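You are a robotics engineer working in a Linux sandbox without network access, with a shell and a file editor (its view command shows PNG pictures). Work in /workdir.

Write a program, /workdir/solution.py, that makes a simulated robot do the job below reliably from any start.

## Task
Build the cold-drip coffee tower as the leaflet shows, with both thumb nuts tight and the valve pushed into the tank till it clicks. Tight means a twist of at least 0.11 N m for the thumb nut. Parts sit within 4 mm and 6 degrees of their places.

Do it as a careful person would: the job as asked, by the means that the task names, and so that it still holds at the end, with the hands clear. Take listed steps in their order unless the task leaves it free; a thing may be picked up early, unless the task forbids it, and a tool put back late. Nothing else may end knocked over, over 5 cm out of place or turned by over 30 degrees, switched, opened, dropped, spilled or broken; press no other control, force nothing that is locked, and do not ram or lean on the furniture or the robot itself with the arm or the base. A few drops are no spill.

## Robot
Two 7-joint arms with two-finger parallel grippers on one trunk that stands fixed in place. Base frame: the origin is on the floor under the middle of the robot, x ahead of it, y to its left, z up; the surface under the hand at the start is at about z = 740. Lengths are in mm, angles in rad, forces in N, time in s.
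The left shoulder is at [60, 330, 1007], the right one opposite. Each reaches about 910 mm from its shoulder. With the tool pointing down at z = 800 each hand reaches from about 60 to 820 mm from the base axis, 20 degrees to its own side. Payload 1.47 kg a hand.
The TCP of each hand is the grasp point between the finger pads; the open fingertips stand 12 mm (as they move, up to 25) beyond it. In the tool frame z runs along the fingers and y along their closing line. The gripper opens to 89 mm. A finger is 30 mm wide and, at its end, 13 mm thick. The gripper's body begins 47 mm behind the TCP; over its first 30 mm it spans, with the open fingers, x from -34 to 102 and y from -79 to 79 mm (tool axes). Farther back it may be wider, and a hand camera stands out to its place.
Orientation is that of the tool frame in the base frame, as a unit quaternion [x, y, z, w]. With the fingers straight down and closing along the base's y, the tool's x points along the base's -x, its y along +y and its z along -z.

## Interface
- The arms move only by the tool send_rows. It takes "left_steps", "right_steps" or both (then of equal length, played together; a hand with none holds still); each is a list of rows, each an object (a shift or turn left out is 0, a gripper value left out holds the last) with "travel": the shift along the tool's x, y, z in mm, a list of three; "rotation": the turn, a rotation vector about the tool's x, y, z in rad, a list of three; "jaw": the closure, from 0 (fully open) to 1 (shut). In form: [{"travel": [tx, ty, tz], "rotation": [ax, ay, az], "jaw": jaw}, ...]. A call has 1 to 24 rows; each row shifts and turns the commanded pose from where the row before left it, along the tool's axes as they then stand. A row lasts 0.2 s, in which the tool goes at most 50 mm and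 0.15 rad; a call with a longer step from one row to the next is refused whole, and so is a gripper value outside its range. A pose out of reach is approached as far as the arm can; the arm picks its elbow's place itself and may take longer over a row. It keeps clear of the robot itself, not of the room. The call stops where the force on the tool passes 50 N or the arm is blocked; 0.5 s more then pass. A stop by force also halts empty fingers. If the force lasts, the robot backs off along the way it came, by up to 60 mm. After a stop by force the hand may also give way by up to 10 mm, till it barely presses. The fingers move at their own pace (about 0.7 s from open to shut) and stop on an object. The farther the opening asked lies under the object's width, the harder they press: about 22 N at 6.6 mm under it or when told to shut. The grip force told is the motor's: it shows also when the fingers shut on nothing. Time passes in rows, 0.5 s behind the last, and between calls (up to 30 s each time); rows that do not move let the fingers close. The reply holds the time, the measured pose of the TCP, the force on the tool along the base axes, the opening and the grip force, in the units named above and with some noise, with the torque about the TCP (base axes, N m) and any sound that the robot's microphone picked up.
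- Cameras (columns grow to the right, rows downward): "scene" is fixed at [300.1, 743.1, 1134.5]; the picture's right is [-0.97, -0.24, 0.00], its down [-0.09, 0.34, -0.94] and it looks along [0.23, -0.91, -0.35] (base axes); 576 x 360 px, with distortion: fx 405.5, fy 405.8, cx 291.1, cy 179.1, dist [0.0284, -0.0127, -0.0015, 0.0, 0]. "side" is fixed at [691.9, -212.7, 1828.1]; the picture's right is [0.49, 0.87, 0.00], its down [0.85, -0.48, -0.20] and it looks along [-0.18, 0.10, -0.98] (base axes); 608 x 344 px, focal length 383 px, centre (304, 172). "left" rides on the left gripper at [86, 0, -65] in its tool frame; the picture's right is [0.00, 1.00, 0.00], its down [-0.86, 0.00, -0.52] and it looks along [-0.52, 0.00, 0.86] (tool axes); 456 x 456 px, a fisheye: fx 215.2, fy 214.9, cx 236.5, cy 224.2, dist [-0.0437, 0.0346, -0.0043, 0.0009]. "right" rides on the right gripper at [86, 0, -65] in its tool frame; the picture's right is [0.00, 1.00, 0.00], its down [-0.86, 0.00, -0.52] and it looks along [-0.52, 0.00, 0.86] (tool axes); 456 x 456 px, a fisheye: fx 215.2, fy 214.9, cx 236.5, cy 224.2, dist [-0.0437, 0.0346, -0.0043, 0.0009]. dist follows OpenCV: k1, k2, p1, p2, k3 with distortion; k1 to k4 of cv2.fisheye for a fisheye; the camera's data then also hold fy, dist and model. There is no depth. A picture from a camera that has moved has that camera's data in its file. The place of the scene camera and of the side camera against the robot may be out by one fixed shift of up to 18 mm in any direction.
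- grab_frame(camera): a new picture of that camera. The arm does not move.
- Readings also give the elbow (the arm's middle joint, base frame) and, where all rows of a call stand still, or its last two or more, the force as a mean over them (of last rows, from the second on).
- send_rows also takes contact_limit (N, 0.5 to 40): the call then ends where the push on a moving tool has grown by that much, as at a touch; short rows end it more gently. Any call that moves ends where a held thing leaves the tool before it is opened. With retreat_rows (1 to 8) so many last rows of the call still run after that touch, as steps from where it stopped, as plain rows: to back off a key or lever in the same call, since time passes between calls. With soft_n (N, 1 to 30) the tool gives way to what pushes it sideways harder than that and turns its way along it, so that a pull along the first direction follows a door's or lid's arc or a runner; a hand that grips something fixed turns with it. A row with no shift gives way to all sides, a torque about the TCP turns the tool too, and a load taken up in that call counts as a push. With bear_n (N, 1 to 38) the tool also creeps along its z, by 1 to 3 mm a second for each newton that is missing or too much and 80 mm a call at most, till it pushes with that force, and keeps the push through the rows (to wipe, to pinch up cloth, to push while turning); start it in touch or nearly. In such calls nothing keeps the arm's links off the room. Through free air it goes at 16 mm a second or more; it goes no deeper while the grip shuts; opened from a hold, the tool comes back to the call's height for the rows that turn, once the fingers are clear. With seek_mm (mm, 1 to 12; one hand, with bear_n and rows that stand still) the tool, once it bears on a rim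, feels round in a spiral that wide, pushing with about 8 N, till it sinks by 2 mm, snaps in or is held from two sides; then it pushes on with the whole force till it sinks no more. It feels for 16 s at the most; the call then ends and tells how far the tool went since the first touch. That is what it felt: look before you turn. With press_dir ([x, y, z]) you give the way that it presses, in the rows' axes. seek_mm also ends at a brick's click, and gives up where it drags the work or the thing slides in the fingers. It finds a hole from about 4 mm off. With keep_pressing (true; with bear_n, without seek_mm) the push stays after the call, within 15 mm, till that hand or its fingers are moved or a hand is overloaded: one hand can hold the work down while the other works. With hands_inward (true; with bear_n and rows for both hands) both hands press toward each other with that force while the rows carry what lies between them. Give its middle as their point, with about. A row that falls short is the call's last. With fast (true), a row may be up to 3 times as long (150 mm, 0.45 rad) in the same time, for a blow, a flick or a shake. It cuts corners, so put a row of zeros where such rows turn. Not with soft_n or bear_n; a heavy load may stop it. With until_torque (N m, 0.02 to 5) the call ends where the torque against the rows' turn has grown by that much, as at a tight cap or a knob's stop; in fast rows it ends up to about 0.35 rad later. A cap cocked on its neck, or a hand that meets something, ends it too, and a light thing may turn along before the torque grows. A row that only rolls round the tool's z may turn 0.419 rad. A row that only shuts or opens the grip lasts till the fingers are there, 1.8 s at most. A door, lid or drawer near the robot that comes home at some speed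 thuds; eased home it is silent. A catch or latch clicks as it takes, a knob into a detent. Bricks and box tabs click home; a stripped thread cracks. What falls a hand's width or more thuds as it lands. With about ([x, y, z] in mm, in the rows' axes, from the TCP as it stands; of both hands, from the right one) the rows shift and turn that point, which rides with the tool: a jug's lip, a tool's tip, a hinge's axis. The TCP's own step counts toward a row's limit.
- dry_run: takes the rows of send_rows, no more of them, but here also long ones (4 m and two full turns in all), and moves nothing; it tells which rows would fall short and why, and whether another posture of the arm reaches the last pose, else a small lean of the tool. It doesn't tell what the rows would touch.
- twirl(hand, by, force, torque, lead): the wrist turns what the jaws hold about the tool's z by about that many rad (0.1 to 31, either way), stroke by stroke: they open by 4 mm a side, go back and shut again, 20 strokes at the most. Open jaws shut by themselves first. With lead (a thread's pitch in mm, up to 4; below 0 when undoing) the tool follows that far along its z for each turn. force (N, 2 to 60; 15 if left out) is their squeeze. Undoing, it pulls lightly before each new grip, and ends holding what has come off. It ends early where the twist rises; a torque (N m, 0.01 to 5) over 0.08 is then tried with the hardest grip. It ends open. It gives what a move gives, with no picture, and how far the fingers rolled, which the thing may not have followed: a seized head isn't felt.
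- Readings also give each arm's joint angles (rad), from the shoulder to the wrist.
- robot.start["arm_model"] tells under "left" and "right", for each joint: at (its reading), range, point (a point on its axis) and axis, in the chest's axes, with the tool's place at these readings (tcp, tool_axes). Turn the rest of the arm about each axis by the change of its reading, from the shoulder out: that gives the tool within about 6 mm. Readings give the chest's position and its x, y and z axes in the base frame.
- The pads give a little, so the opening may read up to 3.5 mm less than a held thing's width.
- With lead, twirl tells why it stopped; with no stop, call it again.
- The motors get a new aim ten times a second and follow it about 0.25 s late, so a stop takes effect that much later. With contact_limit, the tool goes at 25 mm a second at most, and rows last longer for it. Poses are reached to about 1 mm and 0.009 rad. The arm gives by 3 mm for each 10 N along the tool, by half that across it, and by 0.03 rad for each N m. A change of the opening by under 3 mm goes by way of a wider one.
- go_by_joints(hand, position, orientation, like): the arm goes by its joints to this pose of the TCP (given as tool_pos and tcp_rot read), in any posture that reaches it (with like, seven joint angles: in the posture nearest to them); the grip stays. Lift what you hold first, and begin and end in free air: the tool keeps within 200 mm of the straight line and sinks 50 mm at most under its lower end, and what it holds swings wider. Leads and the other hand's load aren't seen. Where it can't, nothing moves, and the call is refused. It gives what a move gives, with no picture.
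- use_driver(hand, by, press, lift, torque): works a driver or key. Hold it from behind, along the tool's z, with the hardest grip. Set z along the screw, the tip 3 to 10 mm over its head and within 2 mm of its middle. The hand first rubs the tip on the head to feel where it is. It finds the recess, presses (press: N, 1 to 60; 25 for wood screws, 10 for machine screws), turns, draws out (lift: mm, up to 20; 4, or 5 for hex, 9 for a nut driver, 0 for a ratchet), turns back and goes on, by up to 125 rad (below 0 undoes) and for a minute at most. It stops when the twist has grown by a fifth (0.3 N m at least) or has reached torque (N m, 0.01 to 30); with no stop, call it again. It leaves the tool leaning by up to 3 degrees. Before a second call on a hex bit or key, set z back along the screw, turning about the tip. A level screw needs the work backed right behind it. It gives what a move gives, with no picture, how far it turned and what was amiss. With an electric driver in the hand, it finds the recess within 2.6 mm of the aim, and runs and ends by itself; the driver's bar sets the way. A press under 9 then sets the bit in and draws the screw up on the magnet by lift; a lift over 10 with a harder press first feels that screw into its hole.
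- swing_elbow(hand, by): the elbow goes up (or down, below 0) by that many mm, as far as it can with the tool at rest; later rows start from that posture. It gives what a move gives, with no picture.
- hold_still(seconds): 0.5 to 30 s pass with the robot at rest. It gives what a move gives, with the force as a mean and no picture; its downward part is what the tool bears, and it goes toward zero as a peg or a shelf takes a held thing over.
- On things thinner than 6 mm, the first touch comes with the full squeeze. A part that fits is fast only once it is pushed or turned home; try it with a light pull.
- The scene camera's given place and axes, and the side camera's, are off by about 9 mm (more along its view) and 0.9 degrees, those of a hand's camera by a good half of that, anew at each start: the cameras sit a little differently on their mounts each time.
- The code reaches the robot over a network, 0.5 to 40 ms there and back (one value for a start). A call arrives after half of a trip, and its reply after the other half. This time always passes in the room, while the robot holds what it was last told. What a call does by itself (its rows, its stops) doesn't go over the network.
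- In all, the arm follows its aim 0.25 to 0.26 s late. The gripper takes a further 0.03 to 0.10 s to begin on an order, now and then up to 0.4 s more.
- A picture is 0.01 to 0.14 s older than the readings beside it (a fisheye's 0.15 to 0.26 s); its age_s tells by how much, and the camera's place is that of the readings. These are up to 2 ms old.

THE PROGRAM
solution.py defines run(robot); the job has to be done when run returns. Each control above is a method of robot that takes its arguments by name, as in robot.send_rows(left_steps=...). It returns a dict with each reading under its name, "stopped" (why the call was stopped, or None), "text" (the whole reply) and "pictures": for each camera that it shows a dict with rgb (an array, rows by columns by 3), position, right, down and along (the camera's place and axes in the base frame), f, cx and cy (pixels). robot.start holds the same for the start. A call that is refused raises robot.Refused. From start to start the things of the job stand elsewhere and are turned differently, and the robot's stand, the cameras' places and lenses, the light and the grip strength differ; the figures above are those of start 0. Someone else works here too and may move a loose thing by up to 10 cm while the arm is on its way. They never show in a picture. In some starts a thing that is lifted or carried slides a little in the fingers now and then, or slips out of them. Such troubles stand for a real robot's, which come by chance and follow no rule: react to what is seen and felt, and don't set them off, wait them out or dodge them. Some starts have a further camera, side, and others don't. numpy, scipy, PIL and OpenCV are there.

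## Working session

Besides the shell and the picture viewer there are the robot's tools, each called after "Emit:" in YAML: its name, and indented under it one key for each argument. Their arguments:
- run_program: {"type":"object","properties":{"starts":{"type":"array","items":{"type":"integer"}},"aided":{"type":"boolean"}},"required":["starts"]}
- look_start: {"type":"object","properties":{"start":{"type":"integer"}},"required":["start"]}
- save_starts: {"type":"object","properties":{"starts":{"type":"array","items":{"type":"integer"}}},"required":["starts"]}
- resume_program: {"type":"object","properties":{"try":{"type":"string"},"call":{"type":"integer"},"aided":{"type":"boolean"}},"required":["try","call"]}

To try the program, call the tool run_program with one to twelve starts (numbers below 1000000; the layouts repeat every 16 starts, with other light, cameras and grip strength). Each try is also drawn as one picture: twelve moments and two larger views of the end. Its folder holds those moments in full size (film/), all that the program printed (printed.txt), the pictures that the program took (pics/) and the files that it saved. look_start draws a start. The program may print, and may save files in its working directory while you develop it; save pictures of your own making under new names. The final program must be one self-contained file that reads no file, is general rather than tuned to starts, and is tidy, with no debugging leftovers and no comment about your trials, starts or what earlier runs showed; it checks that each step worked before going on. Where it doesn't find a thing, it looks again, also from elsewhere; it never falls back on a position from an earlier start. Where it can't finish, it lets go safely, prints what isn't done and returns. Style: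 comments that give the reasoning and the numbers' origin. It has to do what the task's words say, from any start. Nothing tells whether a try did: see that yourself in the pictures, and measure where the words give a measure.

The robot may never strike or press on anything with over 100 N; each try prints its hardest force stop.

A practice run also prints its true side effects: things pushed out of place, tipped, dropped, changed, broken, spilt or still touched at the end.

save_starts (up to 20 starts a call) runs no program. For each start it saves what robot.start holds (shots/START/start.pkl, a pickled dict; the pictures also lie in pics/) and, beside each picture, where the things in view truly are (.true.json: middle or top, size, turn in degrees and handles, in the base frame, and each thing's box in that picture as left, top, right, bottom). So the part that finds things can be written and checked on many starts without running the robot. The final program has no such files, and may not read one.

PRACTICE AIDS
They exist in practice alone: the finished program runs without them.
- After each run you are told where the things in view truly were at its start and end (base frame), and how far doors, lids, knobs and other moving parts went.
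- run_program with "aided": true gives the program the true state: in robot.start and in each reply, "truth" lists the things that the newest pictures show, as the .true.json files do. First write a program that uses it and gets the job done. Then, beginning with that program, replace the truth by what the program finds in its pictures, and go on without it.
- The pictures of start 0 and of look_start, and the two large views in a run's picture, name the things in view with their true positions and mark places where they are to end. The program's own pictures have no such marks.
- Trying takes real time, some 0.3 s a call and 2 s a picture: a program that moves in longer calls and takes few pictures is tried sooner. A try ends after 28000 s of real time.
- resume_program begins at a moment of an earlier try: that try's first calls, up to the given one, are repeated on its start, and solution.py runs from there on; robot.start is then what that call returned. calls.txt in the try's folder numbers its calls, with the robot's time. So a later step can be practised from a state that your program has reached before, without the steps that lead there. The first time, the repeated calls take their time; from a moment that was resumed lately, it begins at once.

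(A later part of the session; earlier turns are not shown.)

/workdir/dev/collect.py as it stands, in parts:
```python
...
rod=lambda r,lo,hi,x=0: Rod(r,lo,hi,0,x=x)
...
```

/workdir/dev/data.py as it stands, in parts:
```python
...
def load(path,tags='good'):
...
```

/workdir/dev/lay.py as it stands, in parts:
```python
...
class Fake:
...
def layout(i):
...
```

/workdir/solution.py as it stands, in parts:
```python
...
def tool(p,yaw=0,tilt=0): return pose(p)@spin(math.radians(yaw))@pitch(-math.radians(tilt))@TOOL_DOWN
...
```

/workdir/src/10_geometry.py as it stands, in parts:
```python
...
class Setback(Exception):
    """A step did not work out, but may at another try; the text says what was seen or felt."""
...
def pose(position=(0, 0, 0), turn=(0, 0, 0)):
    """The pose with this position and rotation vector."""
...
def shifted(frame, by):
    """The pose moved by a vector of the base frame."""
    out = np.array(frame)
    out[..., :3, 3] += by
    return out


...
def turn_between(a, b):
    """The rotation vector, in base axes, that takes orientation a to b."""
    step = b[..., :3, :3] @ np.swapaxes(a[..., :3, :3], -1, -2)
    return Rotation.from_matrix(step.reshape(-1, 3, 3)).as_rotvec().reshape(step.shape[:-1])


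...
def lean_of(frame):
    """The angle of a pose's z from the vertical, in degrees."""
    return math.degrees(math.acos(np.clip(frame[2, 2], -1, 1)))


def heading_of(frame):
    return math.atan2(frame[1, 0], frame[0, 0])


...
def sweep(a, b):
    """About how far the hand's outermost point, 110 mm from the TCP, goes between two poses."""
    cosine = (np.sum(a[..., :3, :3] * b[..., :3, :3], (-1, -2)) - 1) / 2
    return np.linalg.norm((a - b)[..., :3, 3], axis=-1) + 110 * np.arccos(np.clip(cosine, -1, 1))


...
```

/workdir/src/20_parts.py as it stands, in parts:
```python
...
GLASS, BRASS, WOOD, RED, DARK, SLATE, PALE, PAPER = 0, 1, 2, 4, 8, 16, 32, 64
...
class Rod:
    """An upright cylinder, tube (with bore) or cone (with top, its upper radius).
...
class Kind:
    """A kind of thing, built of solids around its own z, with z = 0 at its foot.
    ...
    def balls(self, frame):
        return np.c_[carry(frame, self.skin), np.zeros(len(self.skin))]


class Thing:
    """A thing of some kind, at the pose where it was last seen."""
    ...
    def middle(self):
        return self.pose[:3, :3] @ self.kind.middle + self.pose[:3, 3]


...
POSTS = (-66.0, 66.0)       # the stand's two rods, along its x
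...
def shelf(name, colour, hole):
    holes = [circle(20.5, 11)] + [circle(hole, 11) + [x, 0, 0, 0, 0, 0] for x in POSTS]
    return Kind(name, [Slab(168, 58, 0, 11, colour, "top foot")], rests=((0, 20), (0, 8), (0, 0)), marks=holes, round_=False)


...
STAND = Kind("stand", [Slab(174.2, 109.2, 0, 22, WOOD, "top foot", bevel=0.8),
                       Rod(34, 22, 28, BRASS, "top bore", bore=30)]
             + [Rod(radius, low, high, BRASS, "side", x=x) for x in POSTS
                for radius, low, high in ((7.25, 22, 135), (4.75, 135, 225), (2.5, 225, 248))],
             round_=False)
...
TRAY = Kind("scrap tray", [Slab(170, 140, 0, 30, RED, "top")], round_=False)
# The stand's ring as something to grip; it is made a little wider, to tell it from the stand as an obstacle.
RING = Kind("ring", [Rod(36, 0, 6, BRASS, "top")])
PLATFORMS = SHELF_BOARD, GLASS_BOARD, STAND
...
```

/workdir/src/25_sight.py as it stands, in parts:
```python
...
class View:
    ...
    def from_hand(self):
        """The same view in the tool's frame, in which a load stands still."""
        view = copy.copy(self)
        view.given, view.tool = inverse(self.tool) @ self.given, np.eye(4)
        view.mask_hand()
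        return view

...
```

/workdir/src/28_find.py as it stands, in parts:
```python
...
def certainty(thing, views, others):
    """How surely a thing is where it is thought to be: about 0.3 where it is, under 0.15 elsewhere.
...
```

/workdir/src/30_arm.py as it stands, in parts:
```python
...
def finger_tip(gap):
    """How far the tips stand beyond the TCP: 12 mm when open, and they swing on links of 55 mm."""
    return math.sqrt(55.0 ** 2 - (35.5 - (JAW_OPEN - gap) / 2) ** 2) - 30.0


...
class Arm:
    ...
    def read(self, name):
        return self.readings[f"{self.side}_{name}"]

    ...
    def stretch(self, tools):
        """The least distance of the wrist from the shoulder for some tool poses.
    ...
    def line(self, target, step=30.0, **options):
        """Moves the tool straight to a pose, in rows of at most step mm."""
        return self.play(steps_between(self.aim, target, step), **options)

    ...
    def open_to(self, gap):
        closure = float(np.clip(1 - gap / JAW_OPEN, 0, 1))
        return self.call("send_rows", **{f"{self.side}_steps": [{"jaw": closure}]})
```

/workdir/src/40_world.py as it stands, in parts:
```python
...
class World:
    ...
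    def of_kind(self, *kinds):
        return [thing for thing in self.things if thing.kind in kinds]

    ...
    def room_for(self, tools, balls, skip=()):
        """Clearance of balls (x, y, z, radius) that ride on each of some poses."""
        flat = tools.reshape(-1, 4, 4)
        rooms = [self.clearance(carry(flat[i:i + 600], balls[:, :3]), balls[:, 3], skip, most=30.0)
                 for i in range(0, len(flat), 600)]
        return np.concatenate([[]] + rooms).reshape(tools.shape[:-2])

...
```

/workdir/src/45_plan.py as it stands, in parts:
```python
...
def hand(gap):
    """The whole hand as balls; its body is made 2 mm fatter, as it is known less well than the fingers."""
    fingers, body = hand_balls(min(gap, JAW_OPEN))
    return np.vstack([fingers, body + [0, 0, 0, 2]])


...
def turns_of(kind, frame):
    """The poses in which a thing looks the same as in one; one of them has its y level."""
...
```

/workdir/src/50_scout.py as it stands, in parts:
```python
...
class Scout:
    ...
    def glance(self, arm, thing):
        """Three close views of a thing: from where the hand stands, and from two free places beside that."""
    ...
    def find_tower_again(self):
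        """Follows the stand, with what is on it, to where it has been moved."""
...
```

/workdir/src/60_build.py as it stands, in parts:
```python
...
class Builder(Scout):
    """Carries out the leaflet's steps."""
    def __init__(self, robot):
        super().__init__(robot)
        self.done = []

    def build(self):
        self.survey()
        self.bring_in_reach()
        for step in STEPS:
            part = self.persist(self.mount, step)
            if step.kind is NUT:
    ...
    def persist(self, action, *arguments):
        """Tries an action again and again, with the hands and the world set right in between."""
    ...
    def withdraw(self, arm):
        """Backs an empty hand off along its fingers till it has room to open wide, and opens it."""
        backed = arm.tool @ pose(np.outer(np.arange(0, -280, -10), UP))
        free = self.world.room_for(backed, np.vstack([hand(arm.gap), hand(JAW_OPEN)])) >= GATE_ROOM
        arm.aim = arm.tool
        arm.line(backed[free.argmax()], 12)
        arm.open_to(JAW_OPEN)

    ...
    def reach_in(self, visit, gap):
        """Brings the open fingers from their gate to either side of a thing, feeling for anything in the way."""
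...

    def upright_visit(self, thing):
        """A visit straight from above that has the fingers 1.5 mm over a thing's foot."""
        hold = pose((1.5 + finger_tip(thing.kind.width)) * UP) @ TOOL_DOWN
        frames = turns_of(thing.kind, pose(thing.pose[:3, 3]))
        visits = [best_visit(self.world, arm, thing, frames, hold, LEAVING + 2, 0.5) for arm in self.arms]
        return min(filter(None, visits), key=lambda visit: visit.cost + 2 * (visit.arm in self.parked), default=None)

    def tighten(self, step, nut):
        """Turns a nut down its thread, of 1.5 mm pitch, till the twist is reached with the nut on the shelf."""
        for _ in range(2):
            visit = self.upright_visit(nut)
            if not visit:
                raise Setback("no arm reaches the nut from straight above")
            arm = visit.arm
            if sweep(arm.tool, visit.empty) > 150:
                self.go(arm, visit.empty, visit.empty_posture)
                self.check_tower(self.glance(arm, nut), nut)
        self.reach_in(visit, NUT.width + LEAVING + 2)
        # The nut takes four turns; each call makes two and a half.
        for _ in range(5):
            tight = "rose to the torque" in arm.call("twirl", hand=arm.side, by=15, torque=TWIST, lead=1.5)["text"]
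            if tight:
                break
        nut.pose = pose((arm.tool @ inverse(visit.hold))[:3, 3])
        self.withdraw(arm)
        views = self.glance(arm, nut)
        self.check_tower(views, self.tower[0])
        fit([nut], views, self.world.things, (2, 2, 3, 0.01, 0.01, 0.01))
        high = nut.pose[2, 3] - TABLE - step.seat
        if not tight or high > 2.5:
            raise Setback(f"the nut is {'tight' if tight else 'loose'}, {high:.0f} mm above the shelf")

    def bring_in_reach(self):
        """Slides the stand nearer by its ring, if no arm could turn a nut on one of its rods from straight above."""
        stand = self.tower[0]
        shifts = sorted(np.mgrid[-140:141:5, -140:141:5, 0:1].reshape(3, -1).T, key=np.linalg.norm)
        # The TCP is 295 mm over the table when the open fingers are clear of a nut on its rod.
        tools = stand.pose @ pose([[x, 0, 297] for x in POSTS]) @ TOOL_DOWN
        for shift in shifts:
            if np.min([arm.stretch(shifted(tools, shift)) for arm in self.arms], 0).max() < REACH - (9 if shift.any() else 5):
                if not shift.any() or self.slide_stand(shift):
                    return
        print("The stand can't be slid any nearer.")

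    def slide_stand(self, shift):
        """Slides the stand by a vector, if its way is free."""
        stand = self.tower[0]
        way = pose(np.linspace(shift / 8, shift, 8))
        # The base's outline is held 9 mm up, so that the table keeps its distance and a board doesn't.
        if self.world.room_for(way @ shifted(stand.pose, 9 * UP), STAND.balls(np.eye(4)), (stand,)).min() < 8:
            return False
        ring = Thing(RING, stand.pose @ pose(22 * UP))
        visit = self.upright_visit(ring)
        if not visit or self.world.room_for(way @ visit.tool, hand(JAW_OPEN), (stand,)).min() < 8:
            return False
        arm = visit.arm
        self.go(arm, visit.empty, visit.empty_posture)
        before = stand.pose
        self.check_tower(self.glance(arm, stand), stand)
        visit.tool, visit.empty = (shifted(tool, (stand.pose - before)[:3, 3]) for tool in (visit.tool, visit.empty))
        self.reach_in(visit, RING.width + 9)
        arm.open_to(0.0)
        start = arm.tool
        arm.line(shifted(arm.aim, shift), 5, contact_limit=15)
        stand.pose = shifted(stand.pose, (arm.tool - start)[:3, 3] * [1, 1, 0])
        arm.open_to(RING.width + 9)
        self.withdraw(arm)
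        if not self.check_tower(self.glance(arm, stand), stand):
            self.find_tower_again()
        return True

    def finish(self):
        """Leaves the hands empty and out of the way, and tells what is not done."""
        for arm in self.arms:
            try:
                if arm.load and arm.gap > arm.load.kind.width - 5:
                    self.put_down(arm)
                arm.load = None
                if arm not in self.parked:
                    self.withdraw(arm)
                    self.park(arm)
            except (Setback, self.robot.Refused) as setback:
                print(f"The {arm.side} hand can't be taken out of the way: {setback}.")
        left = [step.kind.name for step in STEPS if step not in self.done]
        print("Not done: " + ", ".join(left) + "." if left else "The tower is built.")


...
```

```bash
cd /workdir; df -h . | tail -1; python - <<'P'
def sub(f,a,b):
    s=open(f).read(); assert a in s,(f,a); open(f,'w').write(s.replace(a,b,1))
f='/workdir/src/60_build.py'
sub(f,'if sweep(arm.tool, visit.empty) > 150:','if arm in self.parked:')
sub(f,'''    def upright_visit(self, thing):
        """A visit straight from above that has the fingers 1.5 mm over a thing's foot."""
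        hold = pose((1.5 + finger_tip''','''    def upright_visit(self, thing, above):
        """A visit straight from above that has the fingertips so many mm over a thing's foot."""
        hold = pose((above + finger_tip''')
sub(f,'self.upright_visit(nut)','self.upright_visit(nut, 3.5)')
sub(f,'self.upright_visit(ring)','self.upright_visit(ring, 1.5)')
sub(f,'''            if tight:
                break
''','''            if tight:
                break
            # The tool follows the thread even where the nut doesn't; it must not come down on the shelf.
            arm.aim = arm.tool
            arm.line(shifted(arm.aim, max(0.0, TABLE + step.seat + visit.hold[2, 3] - arm.aim[2, 3]) * UP))
''')
sub(f,'''        self.done = []

    def build(self):
        self.survey()
        self.bring_in_reach()
        for step in STEPS:
''','''        self.done = []

    def build(self):
        self.survey()
        self.persist(self.bring_in_reach)
        for step in STEPS:
''')
P
cat > dev/debug.py <<'P'

# ======================= development only
import pickle,time,os,sys,traceback
np.set_printoptions(precision=1,suppress=True,linewidth=200)
cv2.setNumThreads(1)
NAMES={'drip stand':STAND,'small carafe':CARAFE,'oak shelf':OAK_SHELF,'grounds chamber':CHAMBER,'filter disc':FILTER,'drip spreader':SPREADER,'black shelf':BLACK_SHELF,'thumb nut':NUT,'water tank':TANK,'drip valve':VALVE,'tank lid':LID,'glassware board':GLASS_BOARD,'shelf board':SHELF_BOARD,'tower leaflet':LEAFLET,'scrap tray':TRAY}
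KN={k:n for n,k in NAMES.items()}
class Spy:
    def __init__(s,r,n0=0): s.r=r; s.start=r.start; s.Refused=r.Refused; s.n=n0; s.truth=[]; s.t=0; s.views=[]; s.out=open('log.txt','w')
    def __getattr__(s,name):
        def f(**k):
            rep=getattr(s.r,name)(**k); s.n+=1; s.t=rep.get('time_s',s.t)
            if rep.get('truth'): s.truth=rep['truth']
            if name=='grab_frame': s.pic=rep['pictures'][k['camera']]
            for l in rep['text'].split('\n'):
                if l.startswith(('heard','fingers rolled')) or l.startswith('stopped') and 'contact_limit' not in k: s.say('   ',name,l[:150])
            if name=='go_by_joints': s.say('    adopt')
            return rep
        return f
    def say(s,*a): print('%d %.0f'%(s.n,s.t),*a,file=s.out,flush=True)
def terr(spy,kind,frame):
    c=[t for t in spy.truth if NAMES.get(t['name']) is kind]
    if not c: return '?'
    m=frame[:3,:3]@kind.middle+frame[:3,3]; t=min(c,key=lambda t:np.linalg.norm(m-t['centre']))
    s='err %s tilt %.0f/%d'%(m-t['centre'],lean_of(frame),t['tilt'])
    if not kind.round: s+=' yaw %.1f'%((math.degrees(heading_of(frame))-t['yaw']+45)%90-45)
    return s
def things_of(b): return [(KN.get(t.kind),t.pose) for t in b.world.things]
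class Dev(Builder):
    def dump(s,tag,views,**k):
        s.nd=getattr(s,'nd',0)+1
        pickle.dump(dict(tag=tag,views=[v.raw for v in views],things=things_of(s),tower=[s.world.things.index(t) for t in s.tower if t in s.world.things],**k),open('d%03d_%s.pkl'%(s.nd,tag),'wb'))
    def view(s,arm):
        v=super().view(arm); p=dict(s.robot.pic); p['rgb']=cv2.imencode('.png',p['rgb'])[1]
        v.raw=dict(pic=p,tool=v.tool,gap=v.gap,side=arm.side,mount=v.camera.mount,white=v.camera.white,truth=s.robot.truth,load=arm.load and (KN[arm.load.kind],arm.grip))
        s.robot.views.append(v); return v
    def travel(s,arm,target,posture):
        try: super().travel(arm,target,posture)
        finally:
            if np.abs(arm.joints-posture)[3:].max()>.5 or sweep(arm.tool,target)>7: s.robot.say('    astray',arm.side,np.array2string(arm.joints,precision=2),np.array2string(posture,precision=2),'%.1f'%sweep(arm.tool,target))
    def survey(s):
        if RESUME: return
        super().survey(); s.dump('survey',s.robot.views); T={}
        for v in s.robot.views:
            for t in v.raw['truth']: T[t['name'],round(t['centre'][0]/8),round(t['centre'][1]/8)]=t
        s.robot.truth=list(T.values()); s.robot.views.clear()
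        for t in s.world.things: s.robot.say('survey',t.kind.name,t.middle.round(),terr(s.robot,t.kind,t.pose))
    def confirm(s,thing,views):
        s.dump('confirm',views,i=s.world.things.index(thing)); log.clear(); r=super().confirm(thing,views)
        s.robot.say('  confirm',r,len(views),[(round(m,2),round(lean_of(x.pose))) for m,x in log[1:]],terr(s.robot,thing.kind,thing.pose)); return r
    def strays(s,views):
        r=super().strays(views)
        for t in r: s.robot.say('  stray',t.kind.name,terr(s.robot,t.kind,t.pose))
        return r
    def find_again(s,thing,views=()):
        s.robot.views.clear(); old=things_of(s); i=s.world.things.index(thing)
        try: super().find_again(thing,views)
        finally: s.dump('again',list(views)+s.robot.views,old=old,i=i)
        s.robot.say('  found again',thing.kind.name,thing.middle.round(),terr(s.robot,thing.kind,thing.pose))
    def check_grip(s,arm,views):
        s.dump('grip',views); g=arm.grip; super().check_grip(arm,views); k=arm.load.kind
        m=lambda G:G[:3,:3]@k.middle+G[:3,3]
        s.robot.say('  grip change',m(arm.grip)-m(g),np.degrees(turn_between(g,arm.grip)),'c %.2f'%certainty(Thing(k,arm.grip),[v.from_hand() for v in views],[]),terr(s.robot,k,arm.tool@arm.grip),'| prior',terr(s.robot,k,arm.tool@g))
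    def check_tower(s,views,host):
        s.dump('tower',views,i=s.world.things.index(host)); r=super().check_tower(views,host)
        s.robot.say('  tower',r,len(views),'c %.2f %.2f'%tuple(certainty(t,views,s.world.things) for t in (s.tower[0],host)),terr(s.robot,STAND,s.tower[0].pose),'| host',terr(s.robot,host.kind,host.pose)); return r
    def grasp(s,v,part):
        h=v.hold; s.robot.say('  grasp',v.arm.side,'slant %.0f'%math.degrees(math.atan2(-h[0,2],-h[2,2])),'roll %.0f'%math.degrees(math.asin(h[1,2])),'hold',h[:3,3],'cost %.1f'%v.cost,v.arm.joints)
        super().grasp(v,part); s.robot.say('  held gap',v.arm.gap)
    def set_down(s,arm,places):
        s.robot.say('  set down',places[0][:3,3]); super().set_down(arm,places)
    def let_go(s,v):
        s.robot.say('  let go: off plan',(v.arm.tool-v.tool)[:3,3],'pokes',getattr(v.arm,'pokes',[])); v.arm.pokes=[]; super().let_go(v)
    def check_seat(s,arm,step,part):
        s.marks=[]; s.robot.views.clear()
        try: super().check_seat(arm,step,part)
        finally: s.robot.say('  seat',np.array2string(np.array(s.marks),precision=2),terr(s.robot,part.kind,part.pose),'z %.1f'%(part.pose[2,3]-TABLE),'cpu %.0f'%time.process_time())
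    def tighten(s,step,nut):
        s.checkpoint('tighten')
        try: super().tighten(step,nut)
        finally: s.robot.say('  nut',terr(s.robot,NUT,nut.pose),'z %.1f'%(nut.pose[2,3]-TABLE))
    def checkpoint(s,name):
        s.robot.say('==',name); s.robot.views.clear()
        pickle.dump(dict(things=things_of(s),tower=[s.world.things.index(t) for t in s.tower],done=len(s.done),front=s.world.front,parked=[a.side for a in s.parked],
            cams=[(s.cameras[a].mount,s.cameras[a].white) for a in s.arms]),open('state%d.pkl'%s.robot.n,'wb'))
    def bring_in_reach(s):
        s.checkpoint('reach'); super().bring_in_reach()
    def mount(s,step):
        s.checkpoint(step.kind.name); return super().mount(step)
_play=Arm.play
def play(s,poses,**o):
    r=_play(s,poses,**o)
    if s.load and 'contact_limit' in o: s.pokes=getattr(s,'pokes',[])+[round(float((s.tool@s.grip)[2,3]-TABLE),1)]
    return r
Arm.play=play
_print=print
def run(robot):
    global print
    spy=Spy(robot,RESUME[1] if RESUME else 0); t0=time.time()
    def print(*a,**k):
        if 'file' in k: return _print(*a,**k)
        spy.say('##',*a)
        if 'in place' not in a[0]: _print(*a,**k)
    b=Dev(spy)
    try:
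        if RESUME:
            st=pickle.load(open('/workdir/runs/%s/state%d.pkl'%RESUME[:2],'rb'))
            b.world.things=[Thing(NAMES[n],p) for n,p in st['things']]; b.tower=[b.world.things[i] for i in st['tower']]; b.done=list(STEPS[:st['done']]); b.world.front=st['front']
            b.parked={a for a in b.arms if a.side in st['parked']}
            for a,(m,w) in zip(b.arms,st['cams']): b.cameras[a].mount,b.cameras[a].white=m,w
            if not st['done']: b.persist(b.bring_in_reach)
            for step in STEPS[st['done']:RESUME[2]]:
                part=b.tower[-1] if len(b.tower)>len(b.done)+1 else b.persist(b.mount,step)
                if step.kind is NUT: b.persist(b.tighten,step,part)
                b.done.append(step)
        else: b.build()
    except (Setback,robot.Refused) as e: print('Giving up: %s'%e); spy.say(traceback.format_exc())
    except Exception: print(traceback.format_exc()[-900:]); return
    b.finish(); _print('sim %.0f real %.0f cpu %.0f'%(spy.t,time.time()-t0,time.process_time()))
P
cat > dev/mk.sh <<'P'
# usage: mk.sh [final | "('run',call,laststep)"]
cd /workdir
if [ "$1" = final ]; then cat src/*.py > solution.py; else (cat src/*.py; echo "RESUME=${1:-None}"; cat dev/debug.py) > solution.py; fi
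python -c "import ast;ast.parse(open('solution.py').read())" && wc -l solution.py
P
bash dev/mk.sh; python -m pyflakes solution.py 2>&1 | head; ls runs/009_start41.cal; python - <<'P'
import pickle
s=pickle.load(open('/workdir/runs/009_start41/snap_000_carafe_pre.pkl','rb')); print(list(s['pictures']['right']) if 'right' in s['pictures'] else list(s['pictures']))
P
```

```text
/dev/vda        252G  2.7G   79G   4% /
1971 solution.py
python3.13: No module named pyflakes
runs/009_start41.cal
['position', 'right', 'down', 'along', 'f', 'cx', 'cy', 'fy', 'dist', 'model', 'age_s', 'rgb']
```

Emit:
run_program:
  starts: [25,16,23]
  aided: true

```text
start 25: the program ran to its end; ended at 201 s after 98 calls; force stops 0; side effects: none; picture: runs/014_start25/film.png
truly, at the start (base frame, mm): drip stand middle [508.0, -64.0, 864.0], turned 8.0 degrees; small carafe middle [432.0, -316.0, 785.0], turned 27.0 degrees; oak shelf middle [590.0, 145.0, 765.0], turned -90.0 degrees; grounds chamber middle [664.0, -241.0, 775.0], turned 175.0 degrees; filter disc middle [449.0, -564.0, 759.0], turned 125.0 degrees; drip spreader middle [538.0, -448.0, 756.0], turned 24.0 degrees; black shelf middle [685.0, 145.0, 765.0], turned -90.0 degrees; water tank middle [569.0, -181.0, 788.0], turned 97.0 degrees; tank lid middle [488.0, 304.0, 749.0], turned 22.0 degrees; thumb nut middle [428.0, 160.0, 757.0], turned 85.0 degrees; thumb nut middle [485.0, 184.0, 757.0], turned 39.0 degrees; drip valve middle [635.0, -445.0, 809.0], turned -90.0 degrees; shelf board middle [575.0, 145.0, 750.0], turned -90.0 degrees; glassware board middle [575.0, -385.0, 762.0], turned -90.0 degrees
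truly, at the end (base frame, mm): drip stand middle [508.0, -64.0, 864.0], turned 8.0 degrees; small carafe middle [432.0, -316.0, 785.0], turned 27.0 degrees; oak shelf middle [590.0, 145.0, 765.0], turned -90.0 degrees; grounds chamber middle [664.0, -241.0, 775.0], turned 175.0 degrees; filter disc middle [449.0, -564.0, 759.0], turned 125.0 degrees; drip spreader middle [538.0, -448.0, 756.0], turned 24.0 degrees; black shelf middle [685.0, 145.0, 765.0], turned -90.0 degrees; water tank middle [569.0, -181.0, 788.0], turned 97.0 degrees; tank lid middle [488.0, 304.0, 749.0], turned 22.0 degrees; thumb nut middle [428.0, 160.0, 757.0], turned 85.0 degrees; thumb nut middle [485.0, 184.0, 757.0], turned 39.0 degrees; drip valve middle [635.0, -445.0, 809.0], turned -90.0 degrees; glassware board middle [575.0, -385.0, 762.0], turned -90.0 degrees; tower leaflet middle [859.0, -149.0, 873.0], turned -88.0 degrees
)
  File "solution.py", line 1566, in persist
    return action(*arguments)
  File "solution.py", line 1941, in mount
    s.checkpoint(step.kind.name); return super().mount(step)
                                         ~~~~~~~~~~~~~^^^^^^
  File "solution.py", line 1609, in mount
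    arm, stop = self.take(part, self.seat_of(step, step.release))
                ~~~~~~~~~^^^^^^^^^^^^^^^^^^^^^^^^^^^^^^^^^^^^^^^^
  File "solution.py", line 1625, in take
    lost += [thing for thing in self.strays(views) if thing is not part]
                                ~~~~~~~~~~~^^^^^^^
  File "solution.py", line 1904, in strays
    r=super().strays(views)
  File "solution.py", line 1508, in strays
    strays += [thing] * (certainty(trial, good, others) < 0.4 * SURE)
              ~~~~~~~~^~~~~~~~~~~~~~~~~~~~~~~~~~~~~~~~~~~~~~~~~~~~~~~
TypeError: can't multiply sequence by non-int of type 'numpy.bool'

start 16: the program ran to its end; ended at 204 s after 99 calls; force stops 0; side effects: none; picture: runs/014_start16/film.png
truly, at the start (base frame, mm): drip stand middle [528.0, -130.0, 864.0], turned -90.0 degrees; small carafe middle [456.0, -346.0, 785.0], turned 100.0 degrees; oak shelf middle [537.0, 128.0, 765.0], turned -94.0 degrees; grounds chamber middle [672.0, -462.0, 783.0], turned 26.0 degrees; filter disc middle [604.0, -542.0, 759.0], turned -161.0 degrees; drip spreader middle [481.0, -555.0, 748.0], turned -45.0 degrees; black shelf middle [632.0, 121.0, 765.0], turned -94.0 degrees; water tank middle [647.0, -181.0, 788.0], turned 44.0 degrees; tank lid middle [384.0, 279.0, 753.0], turned 72.0 degrees; thumb nut middle [599.0, 260.0, 752.0], turned 171.0 degrees; thumb nut middle [491.0, 249.0, 757.0], turned -106.0 degrees; drip valve middle [585.0, -445.0, 809.0], turned -90.0 degrees; glassware board middle [525.0, -385.0, 762.0], turned -90.0 degrees; shelf board middle [522.0, 129.0, 750.0], turned -94.0 degrees
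truly, at the end (base frame, mm): drip stand middle [528.0, -130.0, 864.0], turned -90.0 degrees; small carafe middle [473.0, -409.0, 785.0], turned 113.0 degrees; oak shelf middle [537.0, 128.0, 765.0], turned -94.0 degrees; grounds chamber middle [672.0, -462.0, 783.0], turned 26.0 degrees; filter disc middle [604.0, -542.0, 759.0], turned -161.0 degrees; drip spreader middle [481.0, -555.0, 748.0], turned -45.0 degrees; black shelf middle [632.0, 121.0, 765.0], turned -94.0 degrees; water tank middle [647.0, -181.0, 788.0], turned 44.0 degrees; tank lid middle [384.0, 279.0, 753.0], turned 72.0 degrees; thumb nut middle [599.0, 260.0, 752.0], turned 171.0 degrees; thumb nut middle [491.0, 249.0, 757.0], turned -106.0 degrees; drip valve middle [585.0, -445.0, 809.0], turned -90.0 degrees; glassware board middle [525.0, -385.0, 762.0], turned -90.0 degrees; tower leaflet middle [810.0, -120.0, 873.0], turned -90.0 degrees
)
  File "solution.py", line 1566, in persist
    return action(*arguments)
  File "solution.py", line 1941, in mount
    s.checkpoint(step.kind.name); return super().mount(step)
                                         ~~~~~~~~~~~~~^^^^^^
  File "solution.py", line 1609, in mount
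    arm, stop = self.take(part, self.seat_of(step, step.release))
                ~~~~~~~~~^^^^^^^^^^^^^^^^^^^^^^^^^^^^^^^^^^^^^^^^
  File "solution.py", line 1625, in take
    lost += [thing for thing in self.strays(views) if thing is not part]
                                ~~~~~~~~~~~^^^^^^^
  File "solution.py", line 1904, in strays
    r=super().strays(views)
  File "solution.py", line 1508, in strays
    strays += [thing] * (certainty(trial, good, others) < 0.4 * SURE)
              ~~~~~~~~^~~~~~~~~~~~~~~~~~~~~~~~~~~~~~~~~~~~~~~~~~~~~~~
TypeError: can't multiply sequence by non-int of type 'numpy.bool'

start 23: the program ran to its end; ended at 275 s after 144 calls; force stops 0; side effects: none; picture: runs/014_start23/film.png
truly, at the start (base frame, mm): drip stand middle [701.0, -114.0, 864.0], turned 172.0 degrees; small carafe middle [556.0, -254.0, 785.0], turned 89.0 degrees; oak shelf middle [693.0, 177.0, 765.0], turned -90.0 degrees; grounds chamber middle [746.0, -488.0, 775.0], turned 45.0 degrees; filter disc middle [661.0, -341.0, 767.0], turned 116.0 degrees; drip spreader middle [578.0, -507.0, 748.0], turned 148.0 degrees; black shelf middle [788.0, 177.0, 765.0], turned -90.0 degrees; water tank middle [610.0, -427.0, 796.0], turned 164.0 degrees; tank lid middle [582.0, 192.0, 756.0], turned 149.0 degrees; thumb nut middle [709.0, 349.0, 749.0], turned 45.0 degrees; thumb nut middle [503.0, 203.0, 749.0], turned -164.0 degrees; drip valve middle [735.0, -395.0, 809.0], turned -90.0 degrees; shelf board middle [678.0, 177.0, 750.0], turned -90.0 degrees
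truly, at the end (base frame, mm): drip stand middle [701.0, -114.0, 864.0], turned 172.0 degrees; small carafe middle [701.0, -114.0, 799.0], turned 89.0 degrees; oak shelf middle [693.0, 177.0, 765.0], turned -90.0 degrees; grounds chamber middle [746.0, -488.0, 775.0], turned 45.0 degrees; filter disc middle [661.0, -341.0, 767.0], turned 116.0 degrees; drip spreader middle [578.0, -507.0, 748.0], turned 148.0 degrees; black shelf middle [788.0, 177.0, 765.0], turned -90.0 degrees; water tank middle [610.0, -427.0, 796.0], turned 164.0 degrees; tank lid middle [582.0, 192.0, 756.0], turned 149.0 degrees; thumb nut middle [709.0, 349.0, 749.0], turned 45.0 degrees; thumb nut middle [503.0, 203.0, 749.0], turned -164.0 degrees; drip valve middle [735.0, -395.0, 809.0], turned -90.0 degrees; shelf board middle [678.0, 177.0, 750.0], turned -90.0 degrees; scrap tray middle [735.0, 510.0, 755.0], turned -90.0 degrees; water filter middle [735.0, 734.0, 828.0], turned -90.0 degrees
The stand can't be slid any nearer.
)
  File "solution.py", line 1566, in persist
    return action(*arguments)
  File "solution.py", line 1941, in mount
    s.checkpoint(step.kind.name); return super().mount(step)
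                                         ~~~~~~~~~~~~~^^^^^^
  File "solution.py", line 1609, in mount
    arm, stop = self.take(part, self.seat_of(step, step.release))
                ~~~~~~~~~^^^^^^^^^^^^^^^^^^^^^^^^^^^^^^^^^^^^^^^^
  File "solution.py", line 1625, in take
    lost += [thing for thing in self.strays(views) if thing is not part]
                                ~~~~~~~~~~~^^^^^^^
  File "solution.py", line 1904, in strays
    r=super().strays(views)
  File "solution.py", line 1508, in strays
    strays += [thing] * (certainty(trial, good, others) < 0.4 * SURE)
              ~~~~~~~~^~~~~~~~~~~~~~~~~~~~~~~~~~~~~~~~~~~~~~~~~~~~~~~
TypeError: can't multiply sequence by non-int of type 'numpy.bool'
```

```bash
cd /workdir; wc -l src/*; for s in 25 16 23; do echo == $s; grep -v -e '^  File' -e '^   ' runs/014_start$s/log.txt | cut -c1-170 | head -60; done
```

```text
  100 src/10_geometry.py
  230 src/20_parts.py
  199 src/25_sight.py
   65 src/27_fit.py
  192 src/28_find.py
  200 src/30_arm.py
  121 src/40_world.py
  179 src/45_plan.py
  247 src/50_scout.py
  318 src/60_build.py
 1851 total
== 25
24 40     adopt
80 146     adopt
88 155 survey glassware board [ 574. -384.  762.] err [-0.9  0.7 -0. ] tilt 0/0 yaw 0.3
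88 155 survey shelf board [574. 146. 750.] err [-0.8  1.1 -0. ] tilt 0/0 yaw 0.0
88 155 survey stand [508. -63. 864.] err [-0.4  0.6  0. ] tilt 0/0 yaw 0.3
88 155 survey oak shelf [590. 145. 765.] err [-0.5 -0.4  0.5] tilt 0/0 yaw -0.1
88 155 survey black shelf [684. 144. 765.] err [-0.6 -0.7  0.5] tilt 0/0 yaw 0.0
88 155 survey leaflet [ 840. -149.  872.] err [-18.8  -0.4  -0.5] tilt 60/0 yaw 0.2
88 155 survey scrap tray [633. 456. 755.] err [-2.  -3.6 -0. ] tilt 0/0 yaw -0.3
88 155 survey drip valve [ 635. -444.  809.] err [-0.2  0.6  0.5] tilt 0/0
88 155 survey thumb nut [485. 184. 757.] err [ 0.1 -0.2 -0. ] tilt 0/0
88 155 survey thumb nut [428. 160. 757.] err [-0.1 -0.1  0. ] tilt 0/0
88 155 survey grounds chamber [ 663. -241.  775.] err [-0.8 -0.2 -0. ] tilt 0/0
88 155 survey carafe [ 432. -316.  785.] err [-0.   0.4  0.5] tilt 0/0
88 155 survey water tank [ 569. -181.  788.] err [0.1 0.5 0.5] tilt 0/0
88 155 survey tank lid [489. 303. 748.] err [ 0.5 -0.8 -0.5] tilt 0/0
88 155 survey drip spreader [ 538. -447.  756.] err [-0.1  0.5  0.5] tilt 0/0
88 155 survey filter disc [ 449. -563.  759.] err [ 0.   0.7 -0. ] tilt 0/0
88 155 == reach
88 155 == carafe
98 201   confirm True 3 [(np.float64(0.38), 0)] err [-0.2  0.7  0.5] tilt 0/0
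98 201 ## )
TypeError: can't multiply sequence by non-int of type 'numpy.bool'

== 16
24 40     adopt
81 148     adopt
89 158 survey glassware board [ 524. -384.  762.] err [-1.3  1.  -0. ] tilt 0/0 yaw 0.3
89 158 survey shelf board [521. 130. 750.] err [-0.5  1.1 -0. ] tilt 0/0 yaw -0.4
89 158 survey stand [ 527. -131.  864.] err [-1.1 -0.7 -0. ] tilt 0/0 yaw 0.4
89 158 survey oak shelf [536. 127. 765.] err [-0.6 -0.8  0.5] tilt 0/0 yaw -0.4
89 158 survey black shelf [631. 119. 765.] err [-0.9 -1.5  0.5] tilt 0/0 yaw -0.5
89 158 survey leaflet [ 791. -120.  871.] err [-18.6   0.   -1.6] tilt 60/0 yaw -0.3
89 158 survey scrap tray [584. 459. 755.] err [-0.5 -0.7 -0. ] tilt 0/0 yaw 0.1
89 158 survey drip valve [ 584. -445.  809.] err [-0.7  0.1  0.5] tilt 0/0
89 158 survey thumb nut [491. 249. 757.] err [-0.2  0.1  0. ] tilt 0/0
89 158 survey thumb nut [599. 260. 753.] err [0.4 0.1 0.7] tilt 89/90
89 158 survey grounds chamber [ 671. -462.  783.] err [-1.1  0.2 -0. ] tilt 0/0
89 158 survey carafe [ 456. -346.  785.] err [-0.4 -0.1  0.5] tilt 0/0
89 158 survey water tank [ 646. -181.  788.] err [-1.2 -0.1  0.5] tilt 0/0
89 158 survey tank lid [384. 279. 752.] err [-0.  -0.4 -0.6] tilt 12/12
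89 158 survey drip spreader [ 480. -555.  749.] err [-1.1 -0.   0.5] tilt 0/0
89 158 survey filter disc [ 603. -542.  759.] err [-0.8  0.2 -0. ] tilt 0/0
89 158 == reach
89 158 == carafe
99 204   confirm False 3 [] err [-17.4  62.9   0.5] tilt 0/0
99 204 ## )
TypeError: can't multiply sequence by non-int of type 'numpy.bool'

== 23
24 40     adopt
79 142     astray left [-0.09  0.95  0.7   0.94 -0.56  1.41  0.22] [ 0.24  0.85  0.    0.96  0.    1.34 -0.  ] 1.3
83 148     adopt
88 153 survey glassware board [ 675. -335.  762.] err [-0.2 -0.2 -0. ] tilt 0/0 yaw 0.4
88 153 survey shelf board [679. 178. 750.] err [ 1.3  0.9 -0. ] tilt 0/0 yaw -0.2
88 153 survey stand [ 702. -114.  864.] err [ 0.7 -0.1 -0. ] tilt 0/0 yaw -0.6
88 153 survey oak shelf [694. 177. 765.] err [ 1.4 -0.3  0.5] tilt 0/0 yaw -0.3
88 153 survey black shelf [789. 176. 765.] err [ 1.2 -0.7  0.5] tilt 0/0 yaw -0.1
88 153 survey leaflet [ 953. -131.  872.] err [-17.6  -0.4  -1.1] tilt 60/0 yaw 0.1
88 153 survey scrap tray [734. 509. 755.] err [-0.6 -1.2 -0. ] tilt 0/0 yaw -0.1
88 153 survey drip valve [ 735. -396.  809.] err [-0.4 -0.8  0.5] tilt 0/0
88 153 survey thumb nut [710. 350. 749.] err [0.9 0.6 0. ] tilt 0/0
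88 153 survey thumb nut [503. 203. 749.] err [0.4 0.2 0. ] tilt 0/0
88 153 survey grounds chamber [ 745. -489.  775.] err [-1. -1.  0.] tilt 0/0
88 153 survey carafe [ 555. -254.  786.] err [-0.6 -0.1  0.5] tilt 0/0
88 153 survey water tank [ 610. -428.  797.] err [-0.5 -0.6  0.5] tilt 0/0
88 153 survey tank lid [583. 192. 756.] err [1.2 0.1 0.5] tilt 0/0
88 153 survey drip spreader [ 577. -508.  749.] err [-0.9 -1.4  0.5] tilt 0/0
88 153 survey filter disc [ 661. -341.  767.] err [-0.4 -0.2  0. ] tilt 0/0
88 153 == reach
88 153 ## The stand can't be slid any nearer.
88 153 == carafe
98 198   confirm True 3 [(0.43, 0)] err [0.3 0.1 0.5] tilt 0/0
98 198   grasp right slant -0 roll 0 hold [-0.   0.  58.6] cost -10.9 [-0.1  0.2  0.1  2.1 -0.   0.8 -2.3]
109 212   held gap 56.0
118 226   grip change [ 0.5  0.1 -0.4] [-0.   0.1 -0. ] c 0.41 err [-0.5 -0.1  0.4] tilt 0/0 | prior err [-0.2 -0.5 -0. ] tilt 0/0
118 226   tower True 3 c 0.36 0.36 err [-0. -0.  0.] tilt 0/0 yaw -0.4 | host err [-0. -0.  0.] tilt 0/0 yaw -0.4
123 236   let go: off plan [-0.2  0.6  0.6] pokes [22.6]
134 252   tower True 3 c 0.41 0.41 err [-0.3  0.   0. ] tilt 0/0 yaw -0.4 | host err [-0.3  0.   0. ] tilt 0/0 yaw -0.4
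134 252   seat [0.39 0.  ] err [-0.3  0.3  0.7] tilt 0/0 z 22.2 cpu 105
134 252 ## The carafe is in place.
134 252 == oak shelf
144 275   confirm True 3 [(0.5, 0)] err [0.7 0.6 0.5] tilt 0/0 yaw -0.1
144 275 ## )
TypeError: can't multiply sequence by non-int of type 'numpy.bool'
```

```bash
cd /workdir; python - <<'P'
def sub(f,a,b):
    s=open(f).read(); assert a in s,(f,a); open(f,'w').write(s.replace(a,b,1))
sub('src/50_scout.py','''                    strays += [thing] * (certainty(trial, good, others) < 0.4 * SURE)
''','''                    if certainty(trial, good, others) < 0.4 * SURE:
                        strays.append(thing)
''')
sub('dev/debug.py','(round(m,2),','(round(float(m),2),')
P
cat > /tmp/a.py <<'P'
exec(open('/workdir/dev/lay.py').read().split("if __name__")[0])
for i in (4,5,7):
    w,arms=layout(i); r=Fake(i); b=Builder(r); b.world=w; stand=w.of_kind(STAND)[0]; b.tower=[stand]; n=[0]
    def slide(shift):
        n[0]+=1
        way = pose(np.linspace(shift / 8, shift, 8))
        a=w.room_for(way @ shifted(stand.pose, 9 * UP), STAND.balls(np.eye(4)), (stand,)).min()
        if a<8 and n[0]>3: return False
        ring = Thing(RING, stand.pose @ pose(22 * UP)); visit = b.upright_visit(ring,1.5)
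        print(i,shift,a,visit and w.room_for(way @ visit.tool, hand(JAW_OPEN), (stand,)).min())
        if not visit:
            hold = pose((1.5 + finger_tip(RING.width)) * UP) @ TOOL_DOWN; fr=turns_of(RING,ring.pose)
            print(w.room_for(fr@hold,hand(RING.width+9)).round(1),w.room_for(fr@hold,hand(RING.width)).round(1),arms[1].stretch(fr@hold)[0],arms[1].stretch(shifted(fr@hold,250*UP))[0])
        return a>8
    b.slide_stand=slide; b.bring_in_reach()
P
export OMP_NUM_THREADS=1 OPENBLAS_NUM_THREADS=1; time python /tmp/a.py
```

```text
4 [-45 -20   0] 9.0 None
[ -8.2  -0.2   4.1   4.1   3.7 -11.3 -19.2  -2.    4.1   4.1   4.1  -4.6  -8.2  -0.2   4.1   4.1   3.7 -11.3 -19.2  -2.    4.1   4.1   4.1  -4.6] [ -8.2  -0.2   1.3   1.3   1.3 -11.3 -19.2  -2.    1.3   1.3   1.3  -4.6  -8.2  -0.2   1.3   1.3   1.3 -11.3 -19.2  -2.    1.3   1.3   1.3  -4.6] 558.1788448309605 620.2481707404036
5 [-30 -15   0] 9.0 None
[  2.5   4.1   4.1   1.3 -15.8 -14.7   2.1   4.1   4.1   1.8  -6.1  -5.8   2.5   4.1   4.1   1.3 -15.8 -14.7   2.1   4.1   4.1   1.8  -6.1  -5.8] [  1.3   1.3   1.3   1.3 -15.8 -14.7   1.3   1.3   1.3   1.3  -6.1  -5.8   1.3   1.3   1.3   1.3 -15.8 -14.7   1.3   1.3   1.3   1.3  -6.1  -5.8] 561.2060696065327 623.0139777719952
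7 [-90 -20   0] 9.0 None
[ -5.8   2.5   4.1   4.1   1.3 -15.8 -14.7   2.1   4.1   4.1   1.8  -6.1  -5.8   2.5   4.1   4.1   1.3 -15.8 -14.7   2.1   4.1   4.1   1.8  -6.1] [ -5.8   1.3   1.3   1.3   1.3 -15.8 -14.7   1.3   1.3   1.3   1.3  -6.1  -5.8   1.3   1.3   1.3   1.3 -15.8 -14.7   1.3   1.3   1.3   1.3  -6.1] 600.666427968623 658.820410637093
real	0m5.922s
user	0m5.240s
sys	0m0.439s
```

```bash
cd /workdir; sed -i 's/Rod(36, 0, 6, BRASS/Rod(37.5, 0, 6, BRASS/' src/20_parts.py; export OMP_NUM_THREADS=1 OPENBLAS_NUM_THREADS=1; time python /tmp/a.py
```

```text
4 [-45 -20   0] 9.0 None
[ -8.2  -0.2   4.3   4.3   3.7 -11.3 -19.2  -2.    4.3   4.3   4.3  -4.6  -8.2  -0.2   4.3   4.3   3.7 -11.3 -19.2  -2.    4.3   4.3   4.3  -4.6] [ -8.2  -0.2   1.3   1.3   1.3 -11.3 -19.2  -2.    1.3   1.3   1.3  -4.6  -8.2  -0.2   1.3   1.3   1.3 -11.3 -19.2  -2.    1.3   1.3   1.3  -4.6] 558.1460182667082 619.8642825004354
5 [-30 -15   0] 9.0 None
[  2.5   4.3   4.3   0.7 -15.8 -14.7   1.6   4.3   4.3   1.8  -6.1  -5.8   2.5   4.3   4.3   0.7 -15.8 -14.7   1.6   4.3   4.3   1.8  -6.1  -5.8] [  1.3   1.3   1.3   1.3 -15.8 -14.7   1.3   1.3   1.3   1.3  -6.1  -5.8   1.3   1.3   1.3   1.3 -15.8 -14.7   1.3   1.3   1.3   1.3  -6.1  -5.8] 561.1732636911366 622.6316538216166
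7 [-90 -20   0] 9.0 None
[ -5.8   2.5   4.3   4.3   0.7 -15.8 -14.7   1.6   4.3   4.3   1.8  -6.1  -5.8   2.5   4.3   4.3   0.7 -15.8 -14.7   1.6   4.3   4.3   1.8  -6.1] [ -5.8   1.3   1.3   1.3   1.3 -15.8 -14.7   1.3   1.3   1.3   1.3  -6.1  -5.8   1.3   1.3   1.3   1.3 -15.8 -14.7   1.3   1.3   1.3   1.3  -6.1] 600.6356307460389 658.4587437554026
real	0m3.013s
user	0m2.745s
sys	0m0.221s
```

```bash
cd /workdir; python - <<'P'
def sub(f,a,b):
    s=open(f).read(); assert a in s,(f,a); open(f,'w').write(s.replace(a,b,1))
sub('src/20_parts.py','''# The stand's ring as something to grip; it is made a little wider, to tell it from the stand as an obstacle.
RING = Kind("ring", [Rod(37.5, 0, 6, BRASS, "top")])''','''# The top of a rod's middle length as something to grip; it is made wider, to tell it from the stand as an obstacle.
HANDLE = Kind("rod", [Rod(9, 0, 30, BRASS, "top")])''')
f='src/60_build.py'
s=open(f).read(); a=s.index('    def bring_in_reach'); b=s.index('    def finish')
s=s[:a]+'''    def bring_in_reach(self):
        """Slides the stand nearer, as little as will do, if no arm could turn one of the nuts from straight above."""
        stand = self.tower[0]
        # The TCP is 297 mm over the table when the open fingers are well clear of a nut on its rod.
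        nuts = pose([[x, 0, 297] for x in POSTS]) @ TOOL_DOWN

        def stretch(shift):
            return np.min([arm.stretch(shifted(stand.pose @ nuts, shift)) for arm in self.arms], 0).max()

        shifts = sorted(np.mgrid[-140:141:5, -140:141:5, 0:1].reshape(3, -1).T, key=np.linalg.norm)
        if stretch(0) > REACH - 5:
            if not any(stretch(shift) < REACH - 10 and self.slide_stand(shift) for shift in shifts):
                print("There is no room to slide the stand nearer.")
            elif stretch(0) > REACH - 5:
                raise Setback("the stand is still too far off")

    def slide_stand(self, shift):
        """Pulls the stand along by its leading rod, if its way is free."""
        stand = self.tower[0]
        way = pose(np.linspace(shift / 8, shift, 8))
        # The base's outline is held 9 mm up, so that the table keeps its distance and a board doesn't.
        if self.world.room_for(way @ shifted(stand.pose, 9 * UP), STAND.balls(np.eye(4)), (stand,)).min() < 8:
            return False
        place = pose([max(POSTS, key=lambda x: x * stand.pose[:3, 0] @ shift), 0, 195])
        # The fingers close along the pull, so that they keep the stand from tipping.
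        headings = math.atan2(shift[1], shift[0]) + np.array([-0.5, 0.5]) * math.pi
        visit = self.upright_visit(Thing(HANDLE, stand.pose @ place), 0.0, headings)
        if not visit:
            return False
        arm = visit.arm
        self.go(arm, visit.empty, visit.empty_posture)
        if not self.check_tower(self.glance(arm, stand), stand):
            self.find_tower_again()
            raise Setback("the stand was not where it had been")
        self.reach_in(self.upright_visit(Thing(HANDLE, stand.pose @ place), 0.0, headings) or visit, HANDLE.width + 9)
        arm.open_to(0.0)
        start = arm.tool
        arm.line(shifted(arm.aim, shift), 5, contact_limit=15)
        stand.pose = shifted(stand.pose, (arm.tool - start)[:3, 3] * [1, 1, 0])
        arm.open_to(HANDLE.width + 9)
        self.withdraw(arm)
        views = self.glance(arm, stand)
        if not (self.confirm(stand, views) and self.check_tower(views, stand)):
            self.find_tower_again()
        return True

'''+s[b:]
open(f,'w').write(s)
sub(f,'''    def upright_visit(self, thing, above):
        """A visit straight from above that has the fingertips so many mm over a thing's foot."""
''','''    def upright_visit(self, thing, above, headings):
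        """A visit straight from above, at one of some headings, with the fingertips so many mm over a thing's foot."""
''')
sub(f,'frames = turns_of(thing.kind, pose(thing.pose[:3, 3]))','frames = pose(thing.pose[:3, 3], np.outer(headings, UP))')
sub(f,'self.upright_visit(nut, 3.5)','self.upright_visit(nut, 3.5, np.arange(24) * math.pi / 12)')
P
cat > /tmp/a.py <<'P'
exec(open('/workdir/dev/lay.py').read().split("if __name__")[0])
for i in range(16):
    w,arms=layout(i); r=Fake(i); b=Builder(r); b.world=w; stand=w.of_kind(STAND)[0]; b.tower=[stand]
    def go(arm,T,q): print(i,arm.side,T[:3,3],q,sys._getframe(1).f_locals['shift']); raise Setback()
    b.go=go
    try: b.bring_in_reach()
    except Setback: pass
P
export OMP_NUM_THREADS=1 OPENBLAS_NUM_THREADS=1; time python /tmp/a.py; bash dev/mk.sh
```

```text
4 right [ 570.16  -60.4  1030.  ] [ 0.46  0.35  0.03  1.41 -0.01  1.38 -1.28] [-50 -10   0]
5 right [ 535.25   39.79 1030.  ] [ 0.64  0.46  0.03  1.25 -0.01  1.43 -1.37] [-30 -15   0]
7 right [ 635.64 -104.81 1030.  ] [ 0.35  0.53  0.04  1.14 -0.02  1.47 -1.46] [-90 -25   0]
1979 solution.py
real	0m16.054s
user	0m14.559s
sys	0m1.336s
```

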